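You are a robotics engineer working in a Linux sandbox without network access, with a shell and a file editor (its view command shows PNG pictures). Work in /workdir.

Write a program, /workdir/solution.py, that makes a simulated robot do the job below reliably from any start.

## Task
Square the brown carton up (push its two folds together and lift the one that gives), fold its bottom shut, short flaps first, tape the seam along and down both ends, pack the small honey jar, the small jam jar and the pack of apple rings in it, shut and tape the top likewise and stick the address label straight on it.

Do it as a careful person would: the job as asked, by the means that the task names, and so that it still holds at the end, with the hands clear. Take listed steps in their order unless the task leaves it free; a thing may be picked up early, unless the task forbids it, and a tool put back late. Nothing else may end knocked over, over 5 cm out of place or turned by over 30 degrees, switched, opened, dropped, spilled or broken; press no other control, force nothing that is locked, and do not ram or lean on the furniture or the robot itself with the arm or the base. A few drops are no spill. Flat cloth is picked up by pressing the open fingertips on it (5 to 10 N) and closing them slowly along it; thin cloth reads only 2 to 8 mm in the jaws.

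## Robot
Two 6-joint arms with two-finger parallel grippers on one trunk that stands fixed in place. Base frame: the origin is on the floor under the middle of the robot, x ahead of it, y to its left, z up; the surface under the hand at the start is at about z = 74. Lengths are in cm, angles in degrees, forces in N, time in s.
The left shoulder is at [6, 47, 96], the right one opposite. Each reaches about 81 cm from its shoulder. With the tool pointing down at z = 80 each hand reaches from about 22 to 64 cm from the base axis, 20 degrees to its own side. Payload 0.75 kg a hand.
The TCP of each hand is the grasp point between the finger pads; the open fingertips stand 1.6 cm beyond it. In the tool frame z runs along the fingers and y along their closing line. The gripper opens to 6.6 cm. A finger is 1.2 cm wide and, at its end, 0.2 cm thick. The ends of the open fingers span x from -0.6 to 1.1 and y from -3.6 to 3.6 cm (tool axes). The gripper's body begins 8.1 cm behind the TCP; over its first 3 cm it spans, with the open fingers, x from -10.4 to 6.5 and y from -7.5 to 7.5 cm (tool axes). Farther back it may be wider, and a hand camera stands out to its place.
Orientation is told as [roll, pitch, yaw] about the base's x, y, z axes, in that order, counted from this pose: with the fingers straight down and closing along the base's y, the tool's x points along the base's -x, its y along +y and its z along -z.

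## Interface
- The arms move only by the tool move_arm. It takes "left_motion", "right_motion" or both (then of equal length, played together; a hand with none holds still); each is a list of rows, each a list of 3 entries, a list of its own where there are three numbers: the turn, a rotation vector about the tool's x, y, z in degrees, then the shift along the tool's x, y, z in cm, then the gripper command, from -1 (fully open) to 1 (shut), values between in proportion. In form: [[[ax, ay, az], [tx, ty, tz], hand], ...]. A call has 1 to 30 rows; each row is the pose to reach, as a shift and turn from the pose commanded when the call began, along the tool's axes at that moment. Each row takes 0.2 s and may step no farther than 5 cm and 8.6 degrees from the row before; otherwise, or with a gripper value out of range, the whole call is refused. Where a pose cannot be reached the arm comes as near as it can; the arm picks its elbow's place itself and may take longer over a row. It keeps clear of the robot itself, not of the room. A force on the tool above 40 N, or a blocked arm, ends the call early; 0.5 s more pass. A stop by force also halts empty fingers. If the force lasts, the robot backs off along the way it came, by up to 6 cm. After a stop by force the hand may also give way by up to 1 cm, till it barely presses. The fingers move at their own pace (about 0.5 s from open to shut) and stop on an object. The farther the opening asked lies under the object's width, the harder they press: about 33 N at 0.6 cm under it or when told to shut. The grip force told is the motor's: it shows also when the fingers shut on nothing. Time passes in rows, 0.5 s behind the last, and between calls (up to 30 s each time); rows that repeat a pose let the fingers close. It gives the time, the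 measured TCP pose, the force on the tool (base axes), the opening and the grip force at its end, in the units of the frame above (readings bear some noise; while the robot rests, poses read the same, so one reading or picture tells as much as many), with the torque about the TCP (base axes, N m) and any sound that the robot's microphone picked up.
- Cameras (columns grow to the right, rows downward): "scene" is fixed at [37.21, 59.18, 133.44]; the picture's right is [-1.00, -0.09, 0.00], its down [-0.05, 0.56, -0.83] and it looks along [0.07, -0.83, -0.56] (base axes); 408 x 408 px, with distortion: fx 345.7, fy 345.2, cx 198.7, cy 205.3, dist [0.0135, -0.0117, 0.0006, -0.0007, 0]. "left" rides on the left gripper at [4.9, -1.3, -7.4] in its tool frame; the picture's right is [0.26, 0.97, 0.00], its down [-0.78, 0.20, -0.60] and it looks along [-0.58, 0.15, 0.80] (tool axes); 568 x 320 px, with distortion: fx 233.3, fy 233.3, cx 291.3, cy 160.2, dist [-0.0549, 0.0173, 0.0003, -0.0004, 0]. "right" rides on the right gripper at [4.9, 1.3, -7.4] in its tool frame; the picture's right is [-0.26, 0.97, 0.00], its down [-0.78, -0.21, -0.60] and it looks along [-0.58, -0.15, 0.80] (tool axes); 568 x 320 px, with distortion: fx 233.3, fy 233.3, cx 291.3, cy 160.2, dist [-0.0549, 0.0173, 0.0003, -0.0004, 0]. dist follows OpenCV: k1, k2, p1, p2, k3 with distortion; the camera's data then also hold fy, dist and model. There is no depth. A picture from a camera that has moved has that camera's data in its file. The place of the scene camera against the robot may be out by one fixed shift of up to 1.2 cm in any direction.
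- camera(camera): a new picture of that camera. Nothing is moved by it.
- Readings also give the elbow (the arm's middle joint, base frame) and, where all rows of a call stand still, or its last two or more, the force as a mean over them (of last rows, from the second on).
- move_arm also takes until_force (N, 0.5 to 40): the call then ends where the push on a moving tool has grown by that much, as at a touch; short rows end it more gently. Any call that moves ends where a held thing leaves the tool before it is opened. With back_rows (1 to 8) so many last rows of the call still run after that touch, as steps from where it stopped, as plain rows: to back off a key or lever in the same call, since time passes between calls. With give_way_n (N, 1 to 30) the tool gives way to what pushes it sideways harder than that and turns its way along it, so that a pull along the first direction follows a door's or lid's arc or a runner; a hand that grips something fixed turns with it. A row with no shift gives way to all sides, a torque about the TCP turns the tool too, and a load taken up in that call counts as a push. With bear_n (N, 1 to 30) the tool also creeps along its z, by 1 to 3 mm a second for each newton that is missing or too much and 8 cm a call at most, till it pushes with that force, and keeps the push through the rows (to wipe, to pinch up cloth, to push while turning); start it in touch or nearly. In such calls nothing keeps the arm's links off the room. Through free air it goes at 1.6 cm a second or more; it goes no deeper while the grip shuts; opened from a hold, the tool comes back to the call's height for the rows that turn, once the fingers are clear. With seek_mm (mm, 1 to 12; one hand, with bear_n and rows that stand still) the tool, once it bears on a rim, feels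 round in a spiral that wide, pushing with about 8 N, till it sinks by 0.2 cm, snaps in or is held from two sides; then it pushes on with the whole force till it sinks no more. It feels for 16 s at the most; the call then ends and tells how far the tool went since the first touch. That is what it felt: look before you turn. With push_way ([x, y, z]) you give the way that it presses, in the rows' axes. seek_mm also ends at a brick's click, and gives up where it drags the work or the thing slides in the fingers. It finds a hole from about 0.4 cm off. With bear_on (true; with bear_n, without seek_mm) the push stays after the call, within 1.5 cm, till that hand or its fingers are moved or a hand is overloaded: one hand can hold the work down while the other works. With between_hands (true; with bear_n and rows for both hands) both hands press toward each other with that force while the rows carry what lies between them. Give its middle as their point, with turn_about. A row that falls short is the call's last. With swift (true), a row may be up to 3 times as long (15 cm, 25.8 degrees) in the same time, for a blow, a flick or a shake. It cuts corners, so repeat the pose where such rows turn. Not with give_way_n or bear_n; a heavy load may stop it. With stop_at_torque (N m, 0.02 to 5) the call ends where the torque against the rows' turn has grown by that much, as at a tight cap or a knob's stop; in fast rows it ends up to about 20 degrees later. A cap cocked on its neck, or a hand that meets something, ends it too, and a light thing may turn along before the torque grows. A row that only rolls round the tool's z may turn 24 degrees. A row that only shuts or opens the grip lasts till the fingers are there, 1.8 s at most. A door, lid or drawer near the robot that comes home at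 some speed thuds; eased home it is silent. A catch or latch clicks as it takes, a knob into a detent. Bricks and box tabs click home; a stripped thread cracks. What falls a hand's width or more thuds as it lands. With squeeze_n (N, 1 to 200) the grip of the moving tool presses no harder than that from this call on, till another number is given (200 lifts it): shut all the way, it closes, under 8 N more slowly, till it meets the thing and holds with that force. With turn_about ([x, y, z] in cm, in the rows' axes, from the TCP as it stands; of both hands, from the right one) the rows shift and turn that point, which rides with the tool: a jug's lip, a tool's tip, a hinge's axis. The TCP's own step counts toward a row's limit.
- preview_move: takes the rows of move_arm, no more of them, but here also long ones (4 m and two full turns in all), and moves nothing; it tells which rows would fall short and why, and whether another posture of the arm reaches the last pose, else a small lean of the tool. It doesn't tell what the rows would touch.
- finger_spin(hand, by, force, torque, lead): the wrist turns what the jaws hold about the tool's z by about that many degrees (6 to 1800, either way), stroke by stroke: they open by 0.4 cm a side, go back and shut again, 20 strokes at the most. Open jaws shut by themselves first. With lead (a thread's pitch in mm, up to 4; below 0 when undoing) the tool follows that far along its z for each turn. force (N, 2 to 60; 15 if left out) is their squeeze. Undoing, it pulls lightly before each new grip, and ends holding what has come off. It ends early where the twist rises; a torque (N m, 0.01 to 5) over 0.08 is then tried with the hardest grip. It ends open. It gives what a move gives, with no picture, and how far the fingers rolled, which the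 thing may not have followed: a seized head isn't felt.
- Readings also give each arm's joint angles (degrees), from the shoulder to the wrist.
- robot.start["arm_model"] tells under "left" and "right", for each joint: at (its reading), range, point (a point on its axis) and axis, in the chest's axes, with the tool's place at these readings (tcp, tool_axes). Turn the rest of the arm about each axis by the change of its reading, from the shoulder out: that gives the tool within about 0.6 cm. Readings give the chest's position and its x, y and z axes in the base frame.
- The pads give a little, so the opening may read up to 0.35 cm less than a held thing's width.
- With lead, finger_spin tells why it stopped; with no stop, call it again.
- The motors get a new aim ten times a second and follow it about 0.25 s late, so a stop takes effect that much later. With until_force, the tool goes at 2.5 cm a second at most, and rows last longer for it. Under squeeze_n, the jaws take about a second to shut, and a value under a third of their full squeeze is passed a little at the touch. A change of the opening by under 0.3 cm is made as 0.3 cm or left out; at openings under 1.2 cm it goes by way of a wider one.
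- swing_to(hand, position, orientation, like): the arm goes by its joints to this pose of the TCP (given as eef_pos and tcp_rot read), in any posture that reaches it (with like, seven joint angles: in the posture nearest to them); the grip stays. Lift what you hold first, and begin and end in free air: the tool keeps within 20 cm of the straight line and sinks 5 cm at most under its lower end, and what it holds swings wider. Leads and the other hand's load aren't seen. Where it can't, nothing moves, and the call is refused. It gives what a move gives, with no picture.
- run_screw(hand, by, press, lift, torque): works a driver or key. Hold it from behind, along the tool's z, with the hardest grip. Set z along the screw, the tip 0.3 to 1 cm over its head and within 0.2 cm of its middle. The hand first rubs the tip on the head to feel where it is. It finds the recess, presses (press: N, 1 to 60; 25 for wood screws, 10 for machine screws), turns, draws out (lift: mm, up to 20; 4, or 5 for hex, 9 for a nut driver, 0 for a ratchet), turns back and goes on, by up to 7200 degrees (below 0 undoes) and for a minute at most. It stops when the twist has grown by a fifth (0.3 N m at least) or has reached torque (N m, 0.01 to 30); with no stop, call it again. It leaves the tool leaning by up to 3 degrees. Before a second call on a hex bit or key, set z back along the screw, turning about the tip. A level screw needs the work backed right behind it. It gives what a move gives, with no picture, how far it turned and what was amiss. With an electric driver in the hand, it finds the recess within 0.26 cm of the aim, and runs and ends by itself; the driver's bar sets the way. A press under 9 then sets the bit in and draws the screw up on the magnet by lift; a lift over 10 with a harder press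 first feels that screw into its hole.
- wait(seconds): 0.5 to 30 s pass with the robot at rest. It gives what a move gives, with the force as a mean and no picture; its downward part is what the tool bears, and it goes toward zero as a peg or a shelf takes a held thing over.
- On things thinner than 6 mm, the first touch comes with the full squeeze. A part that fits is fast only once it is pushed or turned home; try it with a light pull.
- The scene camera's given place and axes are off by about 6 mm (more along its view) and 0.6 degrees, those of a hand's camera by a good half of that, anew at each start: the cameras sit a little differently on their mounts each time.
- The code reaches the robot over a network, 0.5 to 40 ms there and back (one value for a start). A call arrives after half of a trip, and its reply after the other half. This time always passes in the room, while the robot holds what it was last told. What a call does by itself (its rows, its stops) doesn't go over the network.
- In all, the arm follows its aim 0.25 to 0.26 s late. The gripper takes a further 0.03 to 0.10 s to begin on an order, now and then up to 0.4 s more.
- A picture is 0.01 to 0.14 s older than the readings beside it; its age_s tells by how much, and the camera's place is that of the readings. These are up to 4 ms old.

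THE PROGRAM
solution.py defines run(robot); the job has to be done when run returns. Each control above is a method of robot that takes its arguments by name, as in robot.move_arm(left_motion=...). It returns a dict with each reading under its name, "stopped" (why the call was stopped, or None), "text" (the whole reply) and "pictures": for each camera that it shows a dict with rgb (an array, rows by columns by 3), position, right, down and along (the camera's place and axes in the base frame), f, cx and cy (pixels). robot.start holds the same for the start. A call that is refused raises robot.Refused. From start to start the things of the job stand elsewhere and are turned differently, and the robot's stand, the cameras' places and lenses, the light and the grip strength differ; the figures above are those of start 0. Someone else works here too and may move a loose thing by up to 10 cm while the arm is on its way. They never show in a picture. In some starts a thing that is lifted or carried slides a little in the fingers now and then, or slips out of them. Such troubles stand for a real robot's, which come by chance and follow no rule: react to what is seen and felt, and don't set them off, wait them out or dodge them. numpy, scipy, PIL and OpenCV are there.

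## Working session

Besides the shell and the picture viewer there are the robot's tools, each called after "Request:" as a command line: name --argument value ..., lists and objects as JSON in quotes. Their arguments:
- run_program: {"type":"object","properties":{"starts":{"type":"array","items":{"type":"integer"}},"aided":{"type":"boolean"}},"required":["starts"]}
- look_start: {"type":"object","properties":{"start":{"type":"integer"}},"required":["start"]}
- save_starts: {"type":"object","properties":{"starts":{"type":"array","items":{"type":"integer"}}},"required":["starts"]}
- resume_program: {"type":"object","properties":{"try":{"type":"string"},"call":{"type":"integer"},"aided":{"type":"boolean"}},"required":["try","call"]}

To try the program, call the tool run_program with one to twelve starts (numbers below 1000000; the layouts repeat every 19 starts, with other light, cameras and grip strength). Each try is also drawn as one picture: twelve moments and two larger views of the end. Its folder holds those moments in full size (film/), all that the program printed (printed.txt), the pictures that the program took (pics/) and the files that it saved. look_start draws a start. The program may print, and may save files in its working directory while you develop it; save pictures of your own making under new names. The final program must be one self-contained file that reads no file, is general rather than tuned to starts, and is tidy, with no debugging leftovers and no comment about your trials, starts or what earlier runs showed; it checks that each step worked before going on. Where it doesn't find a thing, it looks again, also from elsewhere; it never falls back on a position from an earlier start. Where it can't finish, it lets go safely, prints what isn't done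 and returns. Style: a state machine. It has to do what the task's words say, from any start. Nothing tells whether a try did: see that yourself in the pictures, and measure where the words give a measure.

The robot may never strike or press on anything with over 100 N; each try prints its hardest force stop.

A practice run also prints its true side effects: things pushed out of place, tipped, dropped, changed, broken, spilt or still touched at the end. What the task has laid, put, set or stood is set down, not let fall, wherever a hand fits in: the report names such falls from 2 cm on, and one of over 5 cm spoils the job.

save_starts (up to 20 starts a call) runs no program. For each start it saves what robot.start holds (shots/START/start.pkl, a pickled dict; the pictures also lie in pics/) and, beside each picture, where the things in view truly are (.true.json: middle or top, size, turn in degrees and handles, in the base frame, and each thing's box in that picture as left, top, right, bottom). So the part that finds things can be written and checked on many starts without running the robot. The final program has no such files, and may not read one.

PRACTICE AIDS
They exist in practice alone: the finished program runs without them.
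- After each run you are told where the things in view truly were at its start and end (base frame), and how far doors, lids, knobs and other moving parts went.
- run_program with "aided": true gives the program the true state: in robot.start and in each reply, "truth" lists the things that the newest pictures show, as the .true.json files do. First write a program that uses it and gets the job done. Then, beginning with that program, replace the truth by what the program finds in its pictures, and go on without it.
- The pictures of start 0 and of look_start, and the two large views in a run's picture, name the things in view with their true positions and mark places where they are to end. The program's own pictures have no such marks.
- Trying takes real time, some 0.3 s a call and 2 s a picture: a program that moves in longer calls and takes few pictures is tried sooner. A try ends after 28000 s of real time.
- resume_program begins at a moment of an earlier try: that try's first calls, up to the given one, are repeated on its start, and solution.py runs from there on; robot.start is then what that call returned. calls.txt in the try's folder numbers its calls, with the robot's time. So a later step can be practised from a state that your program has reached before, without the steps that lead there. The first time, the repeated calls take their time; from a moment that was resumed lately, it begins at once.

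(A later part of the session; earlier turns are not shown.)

```bash
cd /workdir && cat dev/src/a_geometry.py dev/src/b_robot.py
```

```text
"""Square up a carton, tape its bottom, pack it, tape its top and label it.

Lengths are in cm, angles in degrees and forces in N; poses are 4x4 matrices in the base frame.
The carton's frame has u along the seam, w across it and z up.
"""
import collections
import contextlib
import functools
import itertools
import re

import cv2
import numpy as np
from scipy.optimize import least_squares
from scipy.spatial.transform import Rotation

X, Y, Z = np.eye(3)
TABLE = 74.0
TABLE_EDGE = 27.0  # the table begins at this x or nearer
HANDS = ("left", "right")


# ---------------------------------------------------------------- geometry

def vec(*values):
    return np.array(values, float)


def unit(v):
    return np.asarray(v, float) / np.linalg.norm(v)


def sin(a):
    return np.sin(np.radians(a))


def cos(a):
    return np.cos(np.radians(a))


def wrap(a, period=360):
    return (a + period / 2) % period - period / 2


def heading(v):
    return np.degrees(np.arctan2(v[1], v[0]))


def rx(a):
    c, s = cos(a), sin(a)
    return np.array([[1, 0, 0], [0, c, -s], [0, s, c]])


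def ry(a):
    c, s = cos(a), sin(a)
    return np.array([[c, 0, s], [0, 1, 0], [-s, 0, c]])


def rz(a):
    c, s = cos(a), sin(a)
    return np.array([[c, -s, 0], [s, c, 0], [0, 0, 1]])


def from_rotvec(v):
    return cv2.Rodrigues(np.radians(np.asarray(v, float)))[0]


def to_rotvec(R):
    return Rotation.from_matrix(R).as_rotvec(degrees=True)


def pose(p=(0, 0, 0), R=None):
    M = np.eye(4)
    M[:3, 3] = p
    if R is not None:
        M[:3, :3] = R
    return M


def planar(x, y, yaw, z=TABLE):
    return pose((x, y, z), rz(yaw))


def twist(v):
    """The pose for three shifts and a rotation vector."""
    return pose(v[:3], from_rotvec(v[3:]))


def inverse(M):
    return pose(-M[:3, :3].T @ M[:3, 3], M[:3, :3].T)


def apply(M, points):
    return np.asarray(points, float) @ M[:3, :3].T + M[:3, 3]


def shifted(M, d):
    return pose(M[:3, 3] + d, M[:3, :3])


def backed(M, d):
    """The tool pose M drawn back along its fingers."""
    return shifted(M, -d * M[:3, 2])


def about(point, axis, angle):
    R = from_rotvec(unit(axis) * angle)
    return pose(point - R @ point, R)


def blend(A, B, s):
    turn = to_rotvec(A[:3, :3].T @ B[:3, :3])
    return pose(A[:3, 3] + (B[:3, 3] - A[:3, 3]) * s, A[:3, :3] @ from_rotvec(turn * s))


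def distance(A, B):
    """Length and angle between two poses."""
    trace = np.trace(A[:3, :3].T @ B[:3, :3])
    return np.linalg.norm(A[:3, 3] - B[:3, 3]), np.degrees(np.arccos(np.clip((trace - 1) / 2, -1, 1)))


def aim(z, x):
    """The orientation whose z lies along z and whose x lies nearest to x."""
    z = unit(z)
    x = unit(x - z * np.dot(x, z))
    return np.column_stack([x, np.cross(z, x), z])


def grid(xs, ys, zs):
    return np.array(np.meshgrid(xs, ys, zs), float).reshape(3, -1).T


def best_of(candidates, cost, rooms, enough):
    """The candidate that leaves most room, counted up to enough, for the least cost; and that room.

    rooms(candidate) yields the room that is left in each respect.
    """
    best, best_room, best_value = None, -99.0, -np.inf
    for candidate in sorted(candidates, key=cost):
        room, price = enough, cost(candidate)
        if room - price <= best_value:
            break
        for value in rooms(candidate):
            room = min(room, value)
            if room - price <= best_value:
                break
        else:
            best, best_room, best_value = candidate, room, room - price
    return best, best_room
# ---------------------------------------------------------------- the robot

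OPEN = 6.6
TIP = 1.6  # the fingertips' place beyond the TCP
DOWN = np.diag([-1.0, 1, -1])


class Trouble(Exception):
    """A step did not turn out as it should."""


class Stopped(Trouble):
    """A move was cut short."""


def tip(point, R):
    """The tool pose that puts the middle between the fingertips at a point."""
    return pose(point - R[:, 2] * TIP, R)


@functools.lru_cache(None)
def hand_points(gap=OPEN):
    """Points on the outside of the fingers, their rail, the camera, the housing and the wrist."""
    points = [grid([-2.3, 2.3], np.linspace(-7.5, 7.5, 9), [-8.1, -11]), grid([4.3, 6.6], [-2.6, 0, 2.6], [-7.7, -10.2]),
              grid([-3.5, 3.5], [-3, 3], [-13, -16, -20])]
    points += [grid([x], [-3, 0, 3], [z]) for x, z in ((-7, -12.5), (-8.7, -11.5), (-10.4, -10.5), (-13, -13), (-12, -15.5))]
    for back in (0, 1, 2, 3, 4.5, 6, 7.4):
        points.append(grid(vec(-1, 0, 1) * (0.6 + 0.324 * back), vec(-1, 1) * (gap / 2 + 0.2 + 0.306 * back), [TIP - back]))
    return np.vstack(points)


def clearance(points, solids):
    """The least distance from the points to the solids, each a pose, half sizes and a radius around them."""
    places, halves, radii = (np.array(column) for column in zip(*solids))
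    x, y, z = (abs(places[:, :3, i] @ points.T - (places[:, :3, i] * places[:, :3, 3]).sum(1)[:, None]) - halves[:, i, None] for i in range(3))
    inside = np.minimum(np.maximum(np.maximum(x, y), z), 0)
    return ((np.sqrt(sum(np.maximum(beyond, 0) ** 2 for beyond in (x, y, z))) + inside).min(1) - radii).min()


class Arm:
    """One arm: its kinematics, what its readings are off by and what it was last told."""

    UPPER, FORE, HAND, BEND = 30.585, 30.0, 19.972, 11.225
    FLANGE = ry(-90) @ DOWN
    LOW, HIGH = vec(-175, -104, 2, -175, -105, -175), vec(175, 70, 178, 175, 126, 175)
    SAG = vec(0, -1.03, -0.33, 0, 0, 0)  # by how much a command has to lead a joint: against weight,
    PLAY = vec(0.17, 1.0, 0.45, 0.28, 0.3, 0.22)  # against friction,
    STIFFNESS = vec(2.9, 4.3, 3.6, 1.15, 1.8, 0.38)  # and against a load (N m per degree)

    def __init__(self, hand, reply):
        self.hand = hand
        self.shoulder = vec(6, 47 if hand == "left" else -47, 96)
        self.base = pose(self.shoulder)
        self.signs = vec(-1, 1, 1, -1, 1, -1) if hand == "left" else np.ones(6)
        self.offset = np.zeros(6)
        self.trend = np.zeros(6)
        self.jaws = OPEN
        self.read(reply)
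        self.rest()

    def read(self, reply):
        turn = Rotation.from_euler("xyz", reply[f"{self.hand}_tcp_rot"], degrees=True).as_matrix()
        self.told = pose(reply[f"{self.hand}_eef_pos"], turn @ DOWN)
        self.reading = self.refined(self.told, np.delete(reply[f"{self.hand}_joint angles"], 2) * self.signs)
        self.gap = reply[f"{self.hand}_finger_gap"]

    def refined(self, told, reading):
        q = self.solve(self.base @ shifted(told, -self.shoulder), reading)
        return reading if abs(q - reading).max() > 3 else q

    def as_told(self, reading):
        """The tool pose that the robot itself reckons from these joint readings."""
        return self.chain(reading, pose(self.shoulder))[0]

    def rest(self):
        """Note that the arm is commanded to where it is."""
        self.command, self.goal, self.load = self.told, self.tool, np.zeros(6)

    @property
    def q(self):
        return self.reading + self.offset

    @property
    def tool(self):
        return self.forward(self.q)

    def chain(self, q, base=None):
        """The tool's pose, a point on each joint's axis, and these axes."""
        base = self.base if base is None else base
        waist = base[:3, :3] @ rz(q[0])
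        elbow = base[:3, 3] + waist @ ry(q[1] + self.BEND) @ Z * self.UPPER
        fore = waist @ ry(q[1] + q[2] - 90)
        wrist = elbow + fore[:, 0] * self.FORE
        rolled = fore @ rx(q[3])
        bent = rolled @ ry(q[4])
        R = bent @ rx(q[5]) @ self.FLANGE
        return (pose(wrist + R[:, 2] * self.HAND, R), np.array([base[:3, 3]] * 2 + [elbow] + [wrist] * 3),
                np.array([waist[:, 2], waist[:, 1], waist[:, 1], fore[:, 0], rolled[:, 1], bent[:, 0]]))

    def forward(self, q):
        return self.chain(q)[0]

    def solve(self, M, near=None):
        """Joint angles for a tool pose; with near, those of the nearer wrist posture. Out of reach, the elbow overshoots."""
        M = inverse(self.base) @ M
        d = M[:3, 3] - M[:3, 2] * self.HAND
        length = np.linalg.norm(d)
        span = min(max(length, 5), self.UPPER + self.FORE - 0.02)
        dip = np.degrees(np.arccos(d[2] / length))
        a, b = np.degrees(np.arccos([(m * m + span * span - n * n) / (2 * m * span)
                                     for m, n in ((self.UPPER, self.FORE), (self.FORE, self.UPPER))]))
        W = (rz(heading(d)) @ ry(dip + b - 90)).T @ M[:3, :3] @ self.FLANGE.T
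        wrist = np.degrees([np.arctan2(W[1, 0], -W[2, 0]), np.arccos(min(max(W[0, 0], -1), 1)), np.arctan2(W[0, 1], W[0, 2])])
        q = vec(heading(d), dip - a - self.BEND, a + b + self.BEND - 4 * abs(length - span), *wrist)
        if near is None:
            return q
        return min((near + wrap(option - near) for option in (q, self.flipped(q))), key=lambda o: abs(o - near).sum())

    @staticmethod
    def flipped(q):
        return wrap(q * vec(1, 1, 1, 1, -1, 1) + vec(0, 0, 0, 180, 0, 180))

    def margin(self, q):
        """Degrees left to the nearest joint limit or to the stretched elbow."""
        return min((q - self.offset - self.LOW).min(), (self.HIGH - q + self.offset).min(), q[2] - 22)

    def slack(self, M):
        """Degrees by which a pose lies within reach and away from the straight wrist."""
        q = self.solve(M)
        return min(self.margin(q * (1, 1, 1, 0, 1, 0)), q[4] - 6)

    def reach(self, M, near):
        """Joint angles within the limits for a tool pose; where need be, the tool leans about its fingertips."""
        q = self.solve(M, near)
        if self.margin(q) >= 1:
            return q

        def miss(q):
            N = self.forward(q)
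            return np.r_[apply(N, Z * TIP) - apply(M, Z * TIP), to_rotvec(N[:3, :3].T @ M[:3, :3]) / 25]

        low, high = np.maximum(self.LOW + self.offset, vec(-999, -999, 22, -999, -999, -999)) + 1, self.HIGH + self.offset - 1
        best = least_squares(miss, np.clip(q, low + 0.01, high - 0.01), bounds=(low, high), xtol=1e-4)
        if np.linalg.norm(best.fun) > 1.3:
            raise Trouble(f"the {self.hand} hand does not reach {M[:3, 3].round()}")
        return best.x

    def posture(self, way):
        """The joint angles at the start of a way from which all of it is best followed."""
        first = self.solve(way[0])
        poses = [blend(A, B, s) for A, B in zip(way, way[1:]) for s in np.linspace(0, 1, int(distance(A, B)[1] / 25) + 3)[1:]]
        options = []
        for start in (first, self.flipped(first)):
            joints = list(itertools.accumulate(poses, lambda q, M: self.solve(M, q), initial=start))
            least = min(self.margin(np.r_[0, 0, 90, q[3:]]) for q in joints)
            options.append((100 * min(least, 5) + 10 * min(least, 30) - abs(start - self.q).sum(), start))
        return self.reach(way[0], max(options, key=lambda option: option[0])[1])

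    def between(self, A, B, near=None):
        """Evenly spaced joint angles from pose A to pose B."""
        a, b = self.reach(A, near), self.solve(B)
        b = self.reach(B, min(b, self.flipped(b), key=lambda q: abs(q - a).sum() - 50 * min(self.margin(q), 0)))
        return np.linspace(a, b, int(abs(b - a).max() / 10) + 3)

    def glide_way(self, A, B):
        return [self.forward(q) for q in self.between(A, B)]

    def body(self, q, gap=OPEN):
        """Points on the hand and along the forearm."""
        M, joints, _ = self.chain(q)
        fore = np.linspace(joints[3], joints[2], 6)
        return np.vstack([apply(M, hand_points(gap)), fore - 3.5 * Z, fore + 3 * Y, fore - 3 * Y])

    def commands(self, targets):
        """The poses to command so that the tool gets to each target's pose and exerts its load there."""
        q, trend, out = self.q, self.trend, []
        for M, load, _ in targets:
            new = self.reach(M, q)
            moving = abs(new - q) > 0.06
            trend, q = np.where(moving, np.sign(new - q), trend), np.where(moving, new, q)
            _, joints, axes = self.chain(new)
            torque = np.cross(axes, M[:3, 3] - joints) @ load[:3] / 100 + axes @ load[3:]
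            lead = new - self.offset + self.SAG + self.PLAY * trend + torque / self.STIFFNESS
            out.append((self.as_told(np.clip(lead, self.LOW + 0.1, self.HIGH - 0.1)), trend))
        return out

    def stations(self, poses, loads, jaws):
        """A way as a list of (pose, load, opening) that begins with the present one; None keeps a value."""
        poses = np.reshape(self.goal if poses is None else poses, (-1, 4, 4))
        loads = np.atleast_2d(self.load if loads is None else np.asarray(loads, float))
        loads = np.pad(loads, ((0, 0), (0, 6 - loads.shape[1])))
        openings = np.atleast_1d(self.jaws if jaws is None else jaws)
        first = (self.goal, self.load, self.jaws if len(openings) > 1 else openings[0])
        return [first] + [tuple(v[min(i, len(v) - 1)] for v in (poses, loads, openings)) for i in range(len(poses))]


class Rig:
    """Moves both arms by true tool poses and by the forces that the tools are to exert."""

    def __init__(self, robot):
        self.robot = robot
        self.arms = {hand: Arm(hand, robot.start) for hand in HANDS}
        self.heard = []

    def call(self, control, **arguments):
        try:
            reply = getattr(self.robot, control)(**arguments)
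        except self.robot.Refused as refusal:
            raise Trouble(f"{control} was refused: {refusal}") from refusal
        for arm in self.arms.values():
            arm.read(reply)
        for line in reply["text"].splitlines():
            if line.startswith("heard:"):
                self.heard += [sound.strip() for sound in line[6:].split(",")]
        return reply

    def wait(self, seconds):
        self.call("wait", seconds=seconds)

    def swing(self, hand, q):
        arm = self.arms[hand]
        M = arm.as_told(q - arm.offset)
        turn = Rotation.from_matrix(M[:3, :3] @ DOWN).as_euler("xyz", degrees=True)
        reply = self.call("swing_to", hand=hand, position=M[:3, 3].tolist(), orientation=turn.tolist(),
                          like=np.insert((q - arm.offset) * arm.signs, 2, 0).tolist())
        arm.command, arm.goal, arm.load = M, arm.forward(q), np.zeros(6)
        if reply["stopped"]:
            arm.rest()
            raise Stopped(reply["stopped"])

    def go(self, hand, poses=None, force=None, jaws=None, **options):
        self.move({hand: (poses, force, jaws)}, **options)

    def glide(self, hand, M, **options):
        """Carry something to a pose so that the joints turn evenly. Rows cannot pass the straight wrist, a swing can."""
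        arm = self.arms[hand]
        joints = arm.between(arm.goal, M, arm.q)
        straight = [i for i, q in enumerate(joints[:-1]) if abs(q[4]) < 14]
        if straight:
            self.go(hand, [arm.forward(q) for q in joints[:max(straight[0], 1)]], turn=8, **options)
            joints = joints[straight[-1] + 1:]
            self.swing(hand, joints[0])
        self.go(hand, [arm.forward(q) for q in joints], turn=8, **options)

    def move(self, ways, step=2.5, turn=6.0, hold=0, **options):
        """Play a way (poses, loads, openings) for one hand or for each, in rows of at most step and turn."""
        stations = {hand: self.arms[hand].stations(*way) for hand, way in ways.items()}
        count = max(map(len, stations.values()))
        stations = {hand: way + way[-1:] * (count - len(way)) for hand, way in stations.items()}
        targets = {hand: [] for hand in ways}
        for i in range(1, count):
            pairs = {hand: way[i - 1:i + 1] for hand, way in stations.items()}
            rows = max(np.max(vec(*distance(a[0], b[0]), np.linalg.norm(b[1] - a[1]), 1) / (step, turn, 2, 1)) for a, b in pairs.values())
            for hand, (a, b) in pairs.items():
                targets[hand] += [(blend(a[0], b[0], s), a[1] + (b[1] - a[1]) * s, a[2] + (b[2] - a[2]) * s)
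                                  for s in np.linspace(0, 1, int(rows + 0.999) + 1)[1:]]
        targets = {hand: way + way[-1:] * hold for hand, way in targets.items()}
        for _ in range(4):
            done = self.play(targets, options)
            if done is None:
                return
            targets = {hand: way[done:] for hand, way in targets.items()}
        raise Stopped("the move is cut short again and again")

    def play(self, targets, options):
        """Send the targets as rows. Returns None, or the target to go on from after a harmless stop."""
        commands = {hand: self.arms[hand].commands(way) for hand, way in targets.items()}
        last, rows = {hand: self.arms[hand].command for hand in targets}, []
        for i in range(len(next(iter(targets.values())))):
            parts = max(np.max(vec(*distance(last[hand], commands[hand][i][0])) / (4.9, 8.4)) for hand in targets)
            for s in np.linspace(0, 1, int(parts) + 2)[1:]:
                rows.append((i, {hand: blend(last[hand], commands[hand][i][0], s) for hand in targets}))
            last = rows[-1][1]
        for first in range(0, len(rows), 30):
            batch, motions = rows[first:first + 30], {}
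            for hand in targets:
                steps = [(inverse(self.arms[hand].command) @ poses[hand], targets[hand][i][2]) for i, poses in batch]
                motions[f"{hand}_motion"] = [[to_rotvec(D[:3, :3]).tolist(), D[:3, 3].tolist(), float(1 - 2 * np.clip(jaws / OPEN, 0, 1))]
                                             for D, jaws in steps]
            reply = self.call("move_arm", **motions, **options)
            cut = reply["stopped"] or next((line for line in reply["text"].splitlines() if "hand out of reach" in line), None)
            row = re.search(r"stopped in row (\d+)", cut or "")
            i, poses = batch[min(int(row[1]), len(batch)) - 1 if row else -1]
            for hand in targets:
                arm = self.arms[hand]
                (arm.goal, arm.load, arm.jaws), arm.command, arm.trend = targets[hand][i], poses[hand], commands[hand][i][1]
                if cut:
                    arm.rest()
            if cut and "left the tool" in cut and all(targets[hand][i][2] > 0.5 for hand in targets if f"({hand} hand)" in cut):
                return i
            if cut:
                raise Stopped(cut)
        return None

    def free(self, hand, joints, solids, gap=OPEN):
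        """The least clearance from the solids while the joints go straight from each posture to the next."""
        arm = self.arms[hand]
        between = [q for a, b in zip(joints, joints[1:]) for q in np.linspace(a, b, int(abs((b - a) * (3, 3, 2, 1, 1, 0.7)).max() / 9) + 2)]
        return min(clearance(arm.body(q, gap), solids) for q in between)

    def travel(self, hand, way, solids):
        """Swing through free air to the first pose of a way, in the posture that suits all of it."""
        arm = self.arms[hand]
        goal = arm.posture(way)
        inward = [vec(0, 0, 0), vec(0, 0, 8), vec(-3, 0, 16), vec(-6, arm.shoulder[1] / 5, 22), vec(-10, arm.shoulder[1] / 2.5, 25)]
        ends = [[q for q in (arm.solve(shifted(arm.forward(end), d), end) for d in inward) if arm.margin(q) > 0] or [end] for end in (arm.q, goal)]
        needed = min(3.0, *(clearance(arm.body(q), solids) - 0.3 for q in (arm.q, goal)))
        best = None
        for i, j in sorted(itertools.product(*(range(len(e)) for e in ends)), key=lambda pair: (max(pair), sum(pair))):
            joints = [arm.q, ends[0][i], ends[1][j], goal]
            room = self.free(hand, joints, solids)
            if best is None or room > best[0]:
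                best = room, joints
            if room >= needed:
                break
        for a, b in zip(best[1], best[1][1:]):
            if abs(b - a).max() > 0.01:
                for q in np.linspace(a, b, int(abs((b - a) * (1.5, 1.5, 1.5, 1, 1, 0.4)).max() / 75) + 2)[1:]:
                    self.swing(hand, q)
```

```bash
cd /workdir && cat dev/src/c_vision.py dev/src/d_things.py
```

```text
# ---------------------------------------------------------------- vision

def ramp(value, zero, one):
    return np.clip((value - zero) / (one - zero), 0, 1)


def camera_pose(data):
    left, _, right = np.linalg.svd(np.column_stack([data["right"], data["down"], data["along"]]))
    return pose(data["position"], left @ right)


class Picture:
    """An undistorted picture, with a map for each of the colours that the things have."""

    def __init__(self, eye, data, white=None):
        self.eye = eye
        self.K = np.array([[data["f"], 0, data["cx"]], [0, data.get("fy", data["f"]), data["cy"]], [0, 0, 1]])
        rgb = np.asarray(data["rgb"], np.float32)
        self.size = rgb.shape[1::-1]
        lens = np.asarray(data.get("dist", np.zeros(5)), float)
        u, v = cv2.initUndistortRectifyMap(self.K, lens, None, self.K, self.size, cv2.CV_32FC1)
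        self.rgb = cv2.GaussianBlur(cv2.remap(rgb, u, v, cv2.INTER_LINEAR, borderMode=cv2.BORDER_REPLICATE), (0, 0), 0.7)
        self.told = self.pose = camera_pose(data)
        self.reading = None
        self.white = self.table_colour(white)
        self.maps = self.colour_maps()

    def table_colour(self, known):
        """The pale table gives the white balance; without enough of it in view only the exposure is renewed."""
        pixels, seen = self.project(grid(np.arange(30, 62), np.arange(-50, 40), [TABLE]))
        found = self.sample(self.rgb, pixels[seen][None])[0] if seen.any() else np.zeros((0, 3))
        if known is None:
            found = found[found.max(1) < 252]
            return np.median(found[found.min(1) >= 0.85 * np.percentile(found.min(1), 85)], axis=0)
        tint = known / known.mean()
        found = found / tint
        pale = found.mean(1)[(np.ptp(found, axis=1) < 0.12 * found.mean(1)) & (found.mean(1) > 70)]
        return tint * (np.percentile(pale, 65) if len(pale) > 40 else np.percentile(self.rgb, 95))

    def colour_maps(self):
        light = np.log(self.rgb / self.white + 0.02)
        red, yellow = light[..., 0] - light[..., 1], light[..., 1] - light[..., 2]
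        level = np.exp(light).max(2)
        vivid = np.hypot(red, yellow)
        hue = np.degrees(np.arctan2(yellow, red))
        lit = ramp(level, 0.10, 0.18)
        dark = np.maximum(1 - lit, ramp(level, 0.50, 0.40) * ramp(vivid, 0.24, 0.16))
        warm = lit * ramp(hue, 20, 32) * ramp(hue, 82, 72)
        maps = {
            "dark": dark,
            "slate": ramp(level, 0.68, 0.55) * np.maximum(dark, ramp(yellow, 0.08, 0.0) * ramp(vivid, 0.4, 0.3)),
            "card": warm * ramp(vivid, 0.17, 0.32),
            "orange": warm * ramp(vivid, 0.40, 0.60),
            "red": lit * ramp(red, 0.30, 0.50) * ramp(hue, 30, 18),
            "yellow": lit * ramp(yellow, 0.45, 0.70) * ramp(hue, 62, 70) * ramp(hue, 100, 92),
            "green": lit * ramp(red, -0.08, -0.20) * ramp(yellow, 0.10, 0.30),
            "blue": lit * ramp(red, -0.10, -0.25) * ramp(yellow, -0.10, -0.22),
            "cream": ramp(level, 0.45, 0.6) * ramp(yellow, 0.08, 0.15) * ramp(yellow, 0.5, 0.4) * ramp(red, 0.10, 0.05),
            "pale": ramp(level, 0.40, 0.55) * ramp(vivid, 0.28, 0.16),
        }
        maps["paper"] = maps["pale"]
        return {name: (values * 255).astype(np.uint8) for name, values in maps.items()}

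    def share(self, colour, pixels):
        """How much the picture has of a colour at some pixels, from 0 to 1."""
        return self.sample(self.maps[colour], pixels) / 255

    def project(self, points, camera=None):
        """Pixels of the points, and which of them lie in the picture."""
        local = apply(inverse(self.pose if camera is None else camera), points)
        pixels = local[..., :2] / np.maximum(local[..., 2:], 0.1) * self.K[[0, 1], [0, 1]] + self.K[:2, 2]
        return pixels, (local[..., 2] > 1) & (pixels > 3).all(-1) & (pixels < vec(*self.size) - 4).all(-1)

    def rays(self, pixels):
        flat = (pixels - self.K[:2, 2]) / self.K[[0, 1], [0, 1]]
        return np.column_stack([flat, np.ones(len(flat))]) @ self.pose[:3, :3].T

    @staticmethod
    def sample(image, pixels):
        pixels = np.clip(pixels, -9, 9999).astype(np.float32)
        return cv2.remap(image, pixels[..., 0], pixels[..., 1], cv2.INTER_LINEAR, borderMode=cv2.BORDER_REPLICATE)


class Prism:
    """A convex part of a thing: an outline drawn out along z, with sample points on its edges."""

    def __init__(self, outline, low, high, colour, spacing=0.6):
        self.colour = colour
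        outline = np.asarray(outline, float)
        lower, upper = [np.column_stack([outline, np.full(len(outline), z)]) for z in (low, high)]
        sides = np.cross(np.roll(lower, -1, 0) - lower, Z)
        self.normals = np.vstack([sides / np.linalg.norm(sides, axis=1)[:, None], Z, -Z])
        self.offsets = np.r_[(self.normals[:-2] * lower).sum(1), high, -low]
        points, tangents = [], []
        for a, b in zip(np.vstack([lower, upper, lower]), np.vstack([np.roll(lower, -1, 0), np.roll(upper, -1, 0), upper])):
            count = round(np.linalg.norm(b - a) / spacing + 0.1 * (len(outline) > 4))
            if count > 1 or len(outline) > 4:
                count = max(count, 1)
                points += [a + (b - a) * (i + 0.5) / count for i in range(count)]
                tangents += [unit(b - a)] * count
        self.points, self.tangents = np.array(points), np.array(tangents)

    def depth(self, place, origin, rays):
        """How far along each ray the part begins; infinite where the ray misses it."""
        normals = self.normals @ place[:3, :3].T
        room = self.offsets + normals @ (place[:3, 3] - origin)
        slope = rays @ normals.T
        with np.errstate(divide="ignore", invalid="ignore"):
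            reach = room / slope
        enter = np.where(slope < 0, reach, 0).max(1)
        leave = np.where(slope > 0, reach, np.inf).min(1)
        return np.where(enter < leave, enter, np.inf)


def block(xs, ys, zs, colour, spacing=0.6):
    return Prism([(xs[0], ys[0]), (xs[1], ys[0]), (xs[1], ys[1]), (xs[0], ys[1])], *zs, colour, spacing)


def drum(x, y, radius, zs, colour):
    return Prism([(x + radius * cos(a), y + radius * sin(a)) for a in range(0, 360, 12)], *zs, colour)


def outline_points(picture, parts, places):
    """The edge samples at which this picture should show one colour of the thing ending.

    Returns for each its part, its place on that part, its pixel, the outward normal and the pixels per cm there.
    """
    owner = np.concatenate([np.full(len(part.points), i) for i, part in enumerate(parts)])
    local = np.vstack([part.points for part in parts])
    world = np.vstack([apply(M, part.points) for part, M in zip(parts, places)])
    along = np.vstack([part.tangents @ M[:3, :3].T for part, M in zip(parts, places)])
    pixels, seen = picture.project(world)
    way = picture.project(world + 0.05 * along)[0] - pixels
    length = np.linalg.norm(way, axis=1)
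    own = apply(inverse(picture.pose), world)[:, 2]
    seen &= length > 0.2 * 0.05 * picture.K[0, 0] / np.maximum(own, 1)
    owner, local, pixels, own = owner[seen], local[seen], pixels[seen], own[seen]
    normal = (way[seen] / length[seen, None]) @ vec([0, 1], [-1, 0])
    colours = np.array([part.colour for part in parts] + [""])

    def front(offset):
        rays = picture.rays(pixels + offset)
        depths = np.array([part.depth(M, picture.pose[:3, 3], rays) for part, M in zip(parts, places)])
        return np.where(np.isfinite(depths.min(0)), depths.argmin(0), -1), depths.min(0)

    (a, depth_a), (b, depth_b) = front(-0.3 * normal), front(0.3 * normal)
    flip = (b == owner) & (a != owner)
    normal[flip] *= -1
    inner, outer = np.where(flip, b, a), np.where(flip, a, b)
    keep = (inner == owner) & (colours[outer] != colours[inner]) & (np.minimum(depth_a, depth_b) > own - 1.2)
    keep &= (colours[owner] != "hidden") & (colours[outer] != "hidden")
    return owner[keep], local[keep], pixels[keep], normal[keep], picture.K[0, 0] / own[keep]


def match_edges(picture, colour, pixels, normals, reach):
    """Along each normal: where the colour ends, how clearly it does, and whether that spot is open to view."""
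    steps = np.arange(-reach - 4, reach + 4.1, 0.5)
    lines = pixels[:, None] + normals[:, None] * steps[:, None]
    rgb = np.log(picture.sample(picture.rgb, lines) + 20)
    change = np.zeros(lines.shape[:2])
    change[:, 1:-1] = np.linalg.norm(rgb[:, 2:] - rgb[:, :-2], axis=2)
    dark = picture.share("dark", lines)
    outside = (lines < 1).any(2) | (lines > vec(*picture.size) - 2).any(2)

    def side(values, way):
        return np.mean([np.roll(values, -way * k, 1) for k in (3, 4, 5, 6)], axis=0)

    own = picture.share(colour, lines)
    score = (side(own, -1) - side(own, 1)) * (0.7 + 0.3 * np.minimum(change / 0.08, 1))
    if colour in ("pale", "paper", "cream"):
        light = np.maximum(picture.share("pale", lines), own)
        score = np.maximum(score, side(light, -1) * np.minimum(change / 0.08, 0.8))
    blocked = outside * 1.0 if colour in ("paper", "slate") else np.maximum(dark, outside)
    free = 1 - np.maximum(side(blocked, 1), side(blocked, -1))
    score = score * free * (abs(steps) <= reach)
    best = (score * (1 - 0.3 * (steps / reach) ** 2)).argmax(1)
    rows = np.arange(len(best))[:, None]
    near = np.clip(best[:, None] + np.arange(-3, 4), 0, len(steps) - 1)
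    weight = np.maximum(change[rows, near] - 0.6 * change[rows, near].max(1, keepdims=True), 1e-9)
    offset = (weight * steps[near]).sum(1) / weight.sum(1)
    return offset, np.minimum(score[rows[:, 0], best], 1), free[:, len(steps) // 2] > 0.7


def find_edges(picture, parts, places, reach):
    owner, local, pixels, normals, scale = outline_points(picture, parts, places)
    offset, clarity, open_view = np.zeros(len(owner)), np.zeros(len(owner)), np.zeros(len(owner), bool)
    for colour in {parts[i].colour for i in owner}:
        chosen = np.array([parts[i].colour == colour for i in owner])
        offset[chosen], clarity[chosen], open_view[chosen] = match_edges(picture, colour, pixels[chosen], normals[chosen], reach)
    return dict(owner=owner, local=local, normals=normals, target=pixels + normals * offset[:, None],
                offset=offset, clarity=clarity, open_view=open_view, found=(clarity > 0.3) & (abs(offset) < np.maximum(2, 0.2 * scale)))


def fit(parts, model, start, spread, pictures, cameras=None, reaches=(14, 9, 6, 4, 3, 3)):
    """Bring a model's outline onto the pictures.

    model(x) gives the parts' poses and cameras(x) those of the pictures; start and spread are the prior
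    for x. Returns x, its uncertainty and, for each picture, how many of the outline's samples were found
    and how many were open to view.
    """
    x, prior = np.array(start, float), np.diag(1 / np.square(spread))
    cameras = cameras or (lambda x: [picture.pose for picture in pictures])

    def misses(x, edges):
        places, out = np.array(model(x)), []
        for picture, camera, e in zip(pictures, cameras(x), edges):
            M = places[e["owner"]]
            world = np.einsum("nij,nj->ni", M[:, :3, :3], e["local"]) + M[:, :3, 3]
            out.append(((picture.project(world, camera)[0] - e["target"]) * e["normals"]).sum(1))
        return np.concatenate(out)

    def look(reach):
        for picture, camera in zip(pictures, cameras(x)):
            picture.pose = camera
        return [find_edges(picture, parts, model(x), reach) for picture in pictures]

    for reach in reaches:
        edges = look(reach)
        trust = ramp(np.concatenate([e["clarity"] for e in edges]), 0.25, 0.6)
        miss = misses(x, edges)
        slopes = np.column_stack([(misses(x + 0.01 * d, edges) - miss) / 0.01 for d in np.eye(len(x))])
        step = np.zeros(len(x))
        for scale in np.maximum(vec(1, 0.6, 0.35, 0.25) * reach, 0.8):
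            weight = trust / (1 + ((miss + slopes @ step) / scale) ** 2) ** 2 / max(2.0, reach / 2) ** 2
            information = slopes.T @ (slopes * weight[:, None]) + prior
            step = -np.linalg.solve(information, slopes.T @ (weight * miss) + prior @ (x - start))
        x += step
    support = [(e["found"].sum(), e["open_view"].sum()) for e in look(reaches[-1])]
    return x, np.sqrt(np.diag(np.linalg.inv(information))), np.array(support)


def likeness(picture, parts, places, shifts):
    """How well the picture's colours suit a thing, from -1 to 1, for each of some small shifts of it."""
    corners = np.vstack([apply(M, part.points) for part, M in zip(parts, places)])
    pixels, seen = picture.project(corners)
    own = apply(inverse(picture.pose), corners)[:, 2]
    if seen.mean() < 0.2 or own.min() < 3:
        return np.zeros(len(shifts))
    low, high = pixels.min(0), pixels.max(0)
    columns, rows = np.linspace(low - (high - low) * 0.12, high + (high - low) * 0.12, 22).T
    rays = picture.rays(grid(columns, rows, [0])[:, :2])
    depths = np.array([part.depth(M, picture.pose[:3, 3], rays) for part, M in zip(parts, places)])
    hit = np.isfinite(depths.min(0))
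    colours = np.where(hit, np.array([part.colour for part in parts])[depths.argmin(0)], "")
    points = picture.pose[:3, 3] + rays * np.where(hit, depths.min(0), own.mean())[:, None]
    pixels, seen = picture.project(points + shifts[:, None])
    dark, scores, weights = picture.share("dark", pixels), [], []
    for colour in set(colours) - {"", "hidden"}:
        inside = colours == colour
        ring = (cv2.dilate(inside.reshape(22, 22).astype(np.uint8), np.ones((5, 5))).ravel() > 0) & ~hit
        value = picture.share(colour, pixels) * seen
        against = np.maximum(1 - value - dark, 0) * seen
        scores.append((value - 0.3 * against)[:, inside].mean(1) - (value[:, ring].mean(1) if ring.any() else 0))
        weights.append(np.sqrt(inside.sum()))
    return np.average(scores, axis=0, weights=weights) if scores else np.zeros(len(shifts))


def search(parts, model, zone, yaws, pictures, count=3):
    """The few unlike places (x, y, yaw) in a zone of the table at which the pictures best show a thing."""
    shifts = grid(np.arange(-4.5, 5, 1.5), np.arange(-4.5, 5, 1.5), [0])
    tiles = grid(*(np.arange(low + 5, high + 4, 10.5) for low, high in zone), yaws)
    scores = [sum(likeness(picture, parts, model(tile), shifts) for picture in pictures) for tile in tiles]
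    scores, places, found = np.ravel(scores), (tiles[:, None] + shifts).reshape(-1, 3), []
    while len(found) < count and scores.max() > -99:
        found.append(places[scores.argmax()])
        scores[(np.linalg.norm(places[:, :2] - found[-1][:2], axis=1) < 4) & (abs(wrap(places[:, 2] - found[-1][2])) < 25)] = -99
    return found


class Eyes:
    """Takes pictures, and knows what the joints' readings and the cameras' told places are off by."""

    JOINTS, BASE, MOUNT = (0.8, 0.7, 0.7, 3, 1.8, 3), (0.8, 0.8, 0.3, 0.4, 0.4, 0.01), (0.3, 0.3, 0.8, 0.4, 0.4, 0.4)
    SPREAD = vec(JOINTS, BASE, MOUNT, JOINTS, BASE, MOUNT, (1.2, 1.2, 1.8, 0.9, 0.9, 0.9))

    def __init__(self, rig):
        self.rig, self.arms = rig, rig.arms
        self.errors = np.zeros(self.SPREAD.shape)
        self.white = {}
        self.chance = np.random.default_rng(0)
        self.mount = {hand: inverse(rig.arms[hand].told) @ camera_pose(rig.robot.start["pictures"][hand]) for hand in HANDS}

    def take(self, eye):
        if eye in self.arms:
            self.rig.wait(0.5)
        picture = Picture(eye, self.rig.robot.camera(camera=eye)["pictures"][eye], self.white.get(eye))
        self.white.setdefault(eye, picture.white)
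        if eye in self.arms:
            picture.reading = self.arms[eye].refined(picture.told @ inverse(self.mount[eye]), self.arms[eye].reading)
            picture.mount = inverse(self.arms[eye].as_told(picture.reading)) @ picture.told
        picture.pose = self.camera(picture, self.errors)
        return picture

    def camera(self, picture, errors):
        if picture.eye == "scene":
            return picture.told @ twist(errors[6])
        arm = self.arms[picture.eye]
        joints, base, mount = errors[3 * HANDS.index(picture.eye):][:3]
        return arm.chain(picture.reading + joints, pose(arm.shoulder) @ twist(base))[0] @ picture.mount @ twist(mount)

    def calibrate(self, parts, model, place, pictures):
        """Find the errors from pictures of one thing. Returns its place and the pictures' support."""
        x, _, support = fit(parts, lambda x: model(x[:3]), np.r_[place, 0 * self.SPREAD.ravel()], np.r_[3, 3, 5, self.SPREAD.ravel()],
                            pictures, lambda x: [self.camera(picture, x[3:].reshape(-1, 6)) for picture in pictures],
                            (30, 24, 18, 12, 8, 5, 4, 3, 3))
        self.errors = x[3:].reshape(-1, 6)
        for i, arm in enumerate(self.arms.values()):
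            arm.offset, arm.base = self.errors[3 * i], pose(arm.shoulder) @ twist(self.errors[3 * i + 1])
            arm.goal = arm.tool
        return x[:3], support

    def viewpoint(self, hand, target, offset, roll):
        """The tool pose whose camera sees the target above the fingertips, from the target plus the offset."""
        camera = pose(target + offset, aim(-offset, rz(roll) @ X) @ rx(-18))
        return camera @ inverse(self.mount[hand])




# ---------------------------------------------------------------- the things

CARD = 0.35
FLAP = 7.15
HINGE = (4.8, 4.42)  # height of the long and of the short flaps' creases over the middle of the walls


def carton_parts():
    parts = []
    for i in range(4):
        half = (10.0, 7.0)[i % 2]
        parts.append(block((-half, half), (-HINGE[i % 2], HINGE[i % 2]), (-CARD, 0), "card", 0.8))
        parts += [block((-half + (0.05, 0.39)[i % 2], half - (0.05, 0.39)[i % 2]), (0, FLAP), (-CARD / 2, CARD / 2), "card", 0.8)] * 2
    return parts


CARTON = carton_parts()


def carton_places(M, corner, upper, lower):
    """Poses of the walls and flaps. M lies in the middle of the tube with y along it, corner is the
    angle between the walls, upper and lower are the angles of the flaps toward +y and -y."""
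    c, s = cos(corner), sin(corner)
    places = []
    walls = [((-7 * c, 0, -7 * s), 0), ((10, 0, 0), corner), ((7 * c, 0, 7 * s), 180), ((-10, 0, 0), 180 + corner)]
    for i, (middle, turn) in enumerate(walls):
        wall = M @ pose(middle, ry(-turn))
        places += [wall, wall @ pose((0, HINGE[i % 2], -CARD / 2), rx(upper[i])),
                   wall @ pose((0, -HINGE[i % 2], -CARD / 2), rz(180) @ rx(lower[i]))]
    return places


def lying_carton(place):
    """The carton on its front wall, from x, y and yaw of its middle when flat, and the angle of its corners."""
    corner = place[3] if len(place) > 3 else 2
    M = planar(*place[:3]) @ pose((7 * cos(corner) - 7, 0, CARD + 7 * sin(corner)))
    return carton_places(M, corner, [0] * 4, [0] * 4)


RIM_ON_FLAPS, RIM_ON_BOTTOM = TABLE + 16.75, TABLE + 9.9
FAR_LONG, FAR_SHORT, NEAR_LONG, NEAR_SHORT = 5, 6, 7, 8  # the upper flaps at +w, +u, -w and -u
LONGS, SHORTS = [FAR_LONG, NEAR_LONG], [FAR_SHORT, NEAR_SHORT]


def on_bottom(place):
    return len(place) > 4 and place[3] < RIM_ON_BOTTOM + 3


def standing_carton(place):
    """The upright carton, from x, y, yaw and height of its rim, its corners' angle and its upper flaps' angles."""
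    M = planar(*place[:4]) @ pose((0, 0, -HINGE[0]), rx(90))
    return carton_places(M, place[4], place[5:], [90 * on_bottom(place)] * 4)


def carton_model(place):
    return standing_carton(place) if len(place) > 4 else lying_carton(place)


def carton_points(places):
    return np.vstack([apply(M, part.points[::3]) for part, M in zip(CARTON, places)])


def carton_solid(places):
    """A block around the whole carton."""
    points = apply(inverse(places[0]), carton_points(places))
    return places[0] @ pose((points.min(0) + points.max(0)) / 2), np.ptp(points, axis=0) / 2, 0


class Thing:
    """A rigid thing on the table. Its place is x, y, yaw and the height of its foot."""

    def __init__(self, name, parts, solids, yaws, zone, quality, foot=TABLE):
        self.name, self.parts, self.shapes, self.yaws, self.zone, self.foot = name, parts, solids, yaws, zone, foot
        self.quality = quality  # that a find must have to be believed

    def model(self, place):
        return [planar(*place) if len(place) > 3 else planar(*place, self.foot)] * len(self.parts)

    def solids(self, place):
        return [(planar(*place) @ pose(middle), vec(*half), radius) for middle, half, radius in self.shapes]


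LEFT_ZONE, RIGHT_ZONE, WHOLE_TABLE = ((25, 66), (-10, 32)), ((33, 64), (-60, -28)), ((22, 74), (-62, 42))
JAR_SOLID = [((0, 0, 2.4), (0, 0, 2.4), 2.5), ((0, 0, 3.4), (1.8, 1.8, 3.4), 0)]

GUN = Thing("tape gun",
            [drum(3.4, 0.85, 5.4, (0.5, 5.3), "orange"), drum(3.4, 0.85, 3.7, (0.5, 5.45), "red"),
             block((-15.35, -2.6), (-2.77, -0.67), (1.4, 4.4), "red")],
            [((3.4, 0.85, 2.9), (2.2, 5.4, 2.9), 0), ((3.4, 0.85, 2.9), (5.4, 2.2, 2.9), 0), ((3.4, 0.85, 2.9), (4.2, 4.2, 2.9), 0),
             ((-9.3, -1.72, 2.2), (6.1, 1.2, 2.2), 0), ((11.2, -3.6, 2.9), (4.2, 2.7, 2.9), 0)],
            range(-50, 51, 10), RIGHT_ZONE, 100)
HONEY = Thing("honey jar", [drum(0, 0, 2.35, (5.5, 6.8), "yellow"), drum(0, 0, 2.45, (0, 5.2), "hidden")],
              JAR_SOLID, [0], LEFT_ZONE, 20, TABLE + 0.8)
JAM = Thing("jam jar", [drum(0, 0, 2.38, (5.5, 6.8), "pale"), drum(0, 0, 2.4, (4.1, 5.2), "red"), drum(0, 0, 2.45, (0, 4.1), "hidden")],
            JAR_SOLID, [0], LEFT_ZONE, 20, TABLE + 0.8)
PACK = Thing("pack of apple rings", [block((-3.95, 3.95), (-2.25, 2.25), (0, 7), "cream", 0.4)]
             + [block(ends, (-2.24, 2.24), (0, 6.99), "green", 0.4) for ends in ((-4, -3.9), (3.9, 4))],
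             [((0, 0, 3.5), (4, 2.25, 3.5), 0)], range(-90, 90, 15), LEFT_ZONE, 35, TABLE + 0.8)
BOARD = Thing("board", [block((-5, 5), (-10, 10), (0, 0.8), "blue"), block((-2.5, 2.5), (-9.6, 9.6), (0.8, 7.6), "hidden")],
              [((0, 0, 0.4), (5, 10, 0.4), 0)], range(-90, 90, 10), LEFT_ZONE, 45)
FEEDER = Thing("label feeder", [block((-3.2, 3.2), (-4.8, 4.8), (7.45, 7.5), "paper", 0.4), block((-6, 6), (-1.6, 9.4), (0, 7.2), "slate")],
               [((0, 3.5, 3.75), (6, 5.9, 3.75), 0), ((0, 0, 7.4), (3.2, 4.8, 0.2), 0)], range(-140, -39, 10), LEFT_ZONE, 25)
LABEL = [block((-4.8, 4.8), (-3.2, 3.2), (0, 0.05), "paper", 0.4)]
GOODS = (HONEY, JAM, PACK)
THINGS = (GUN, FEEDER, BOARD) + GOODS
```

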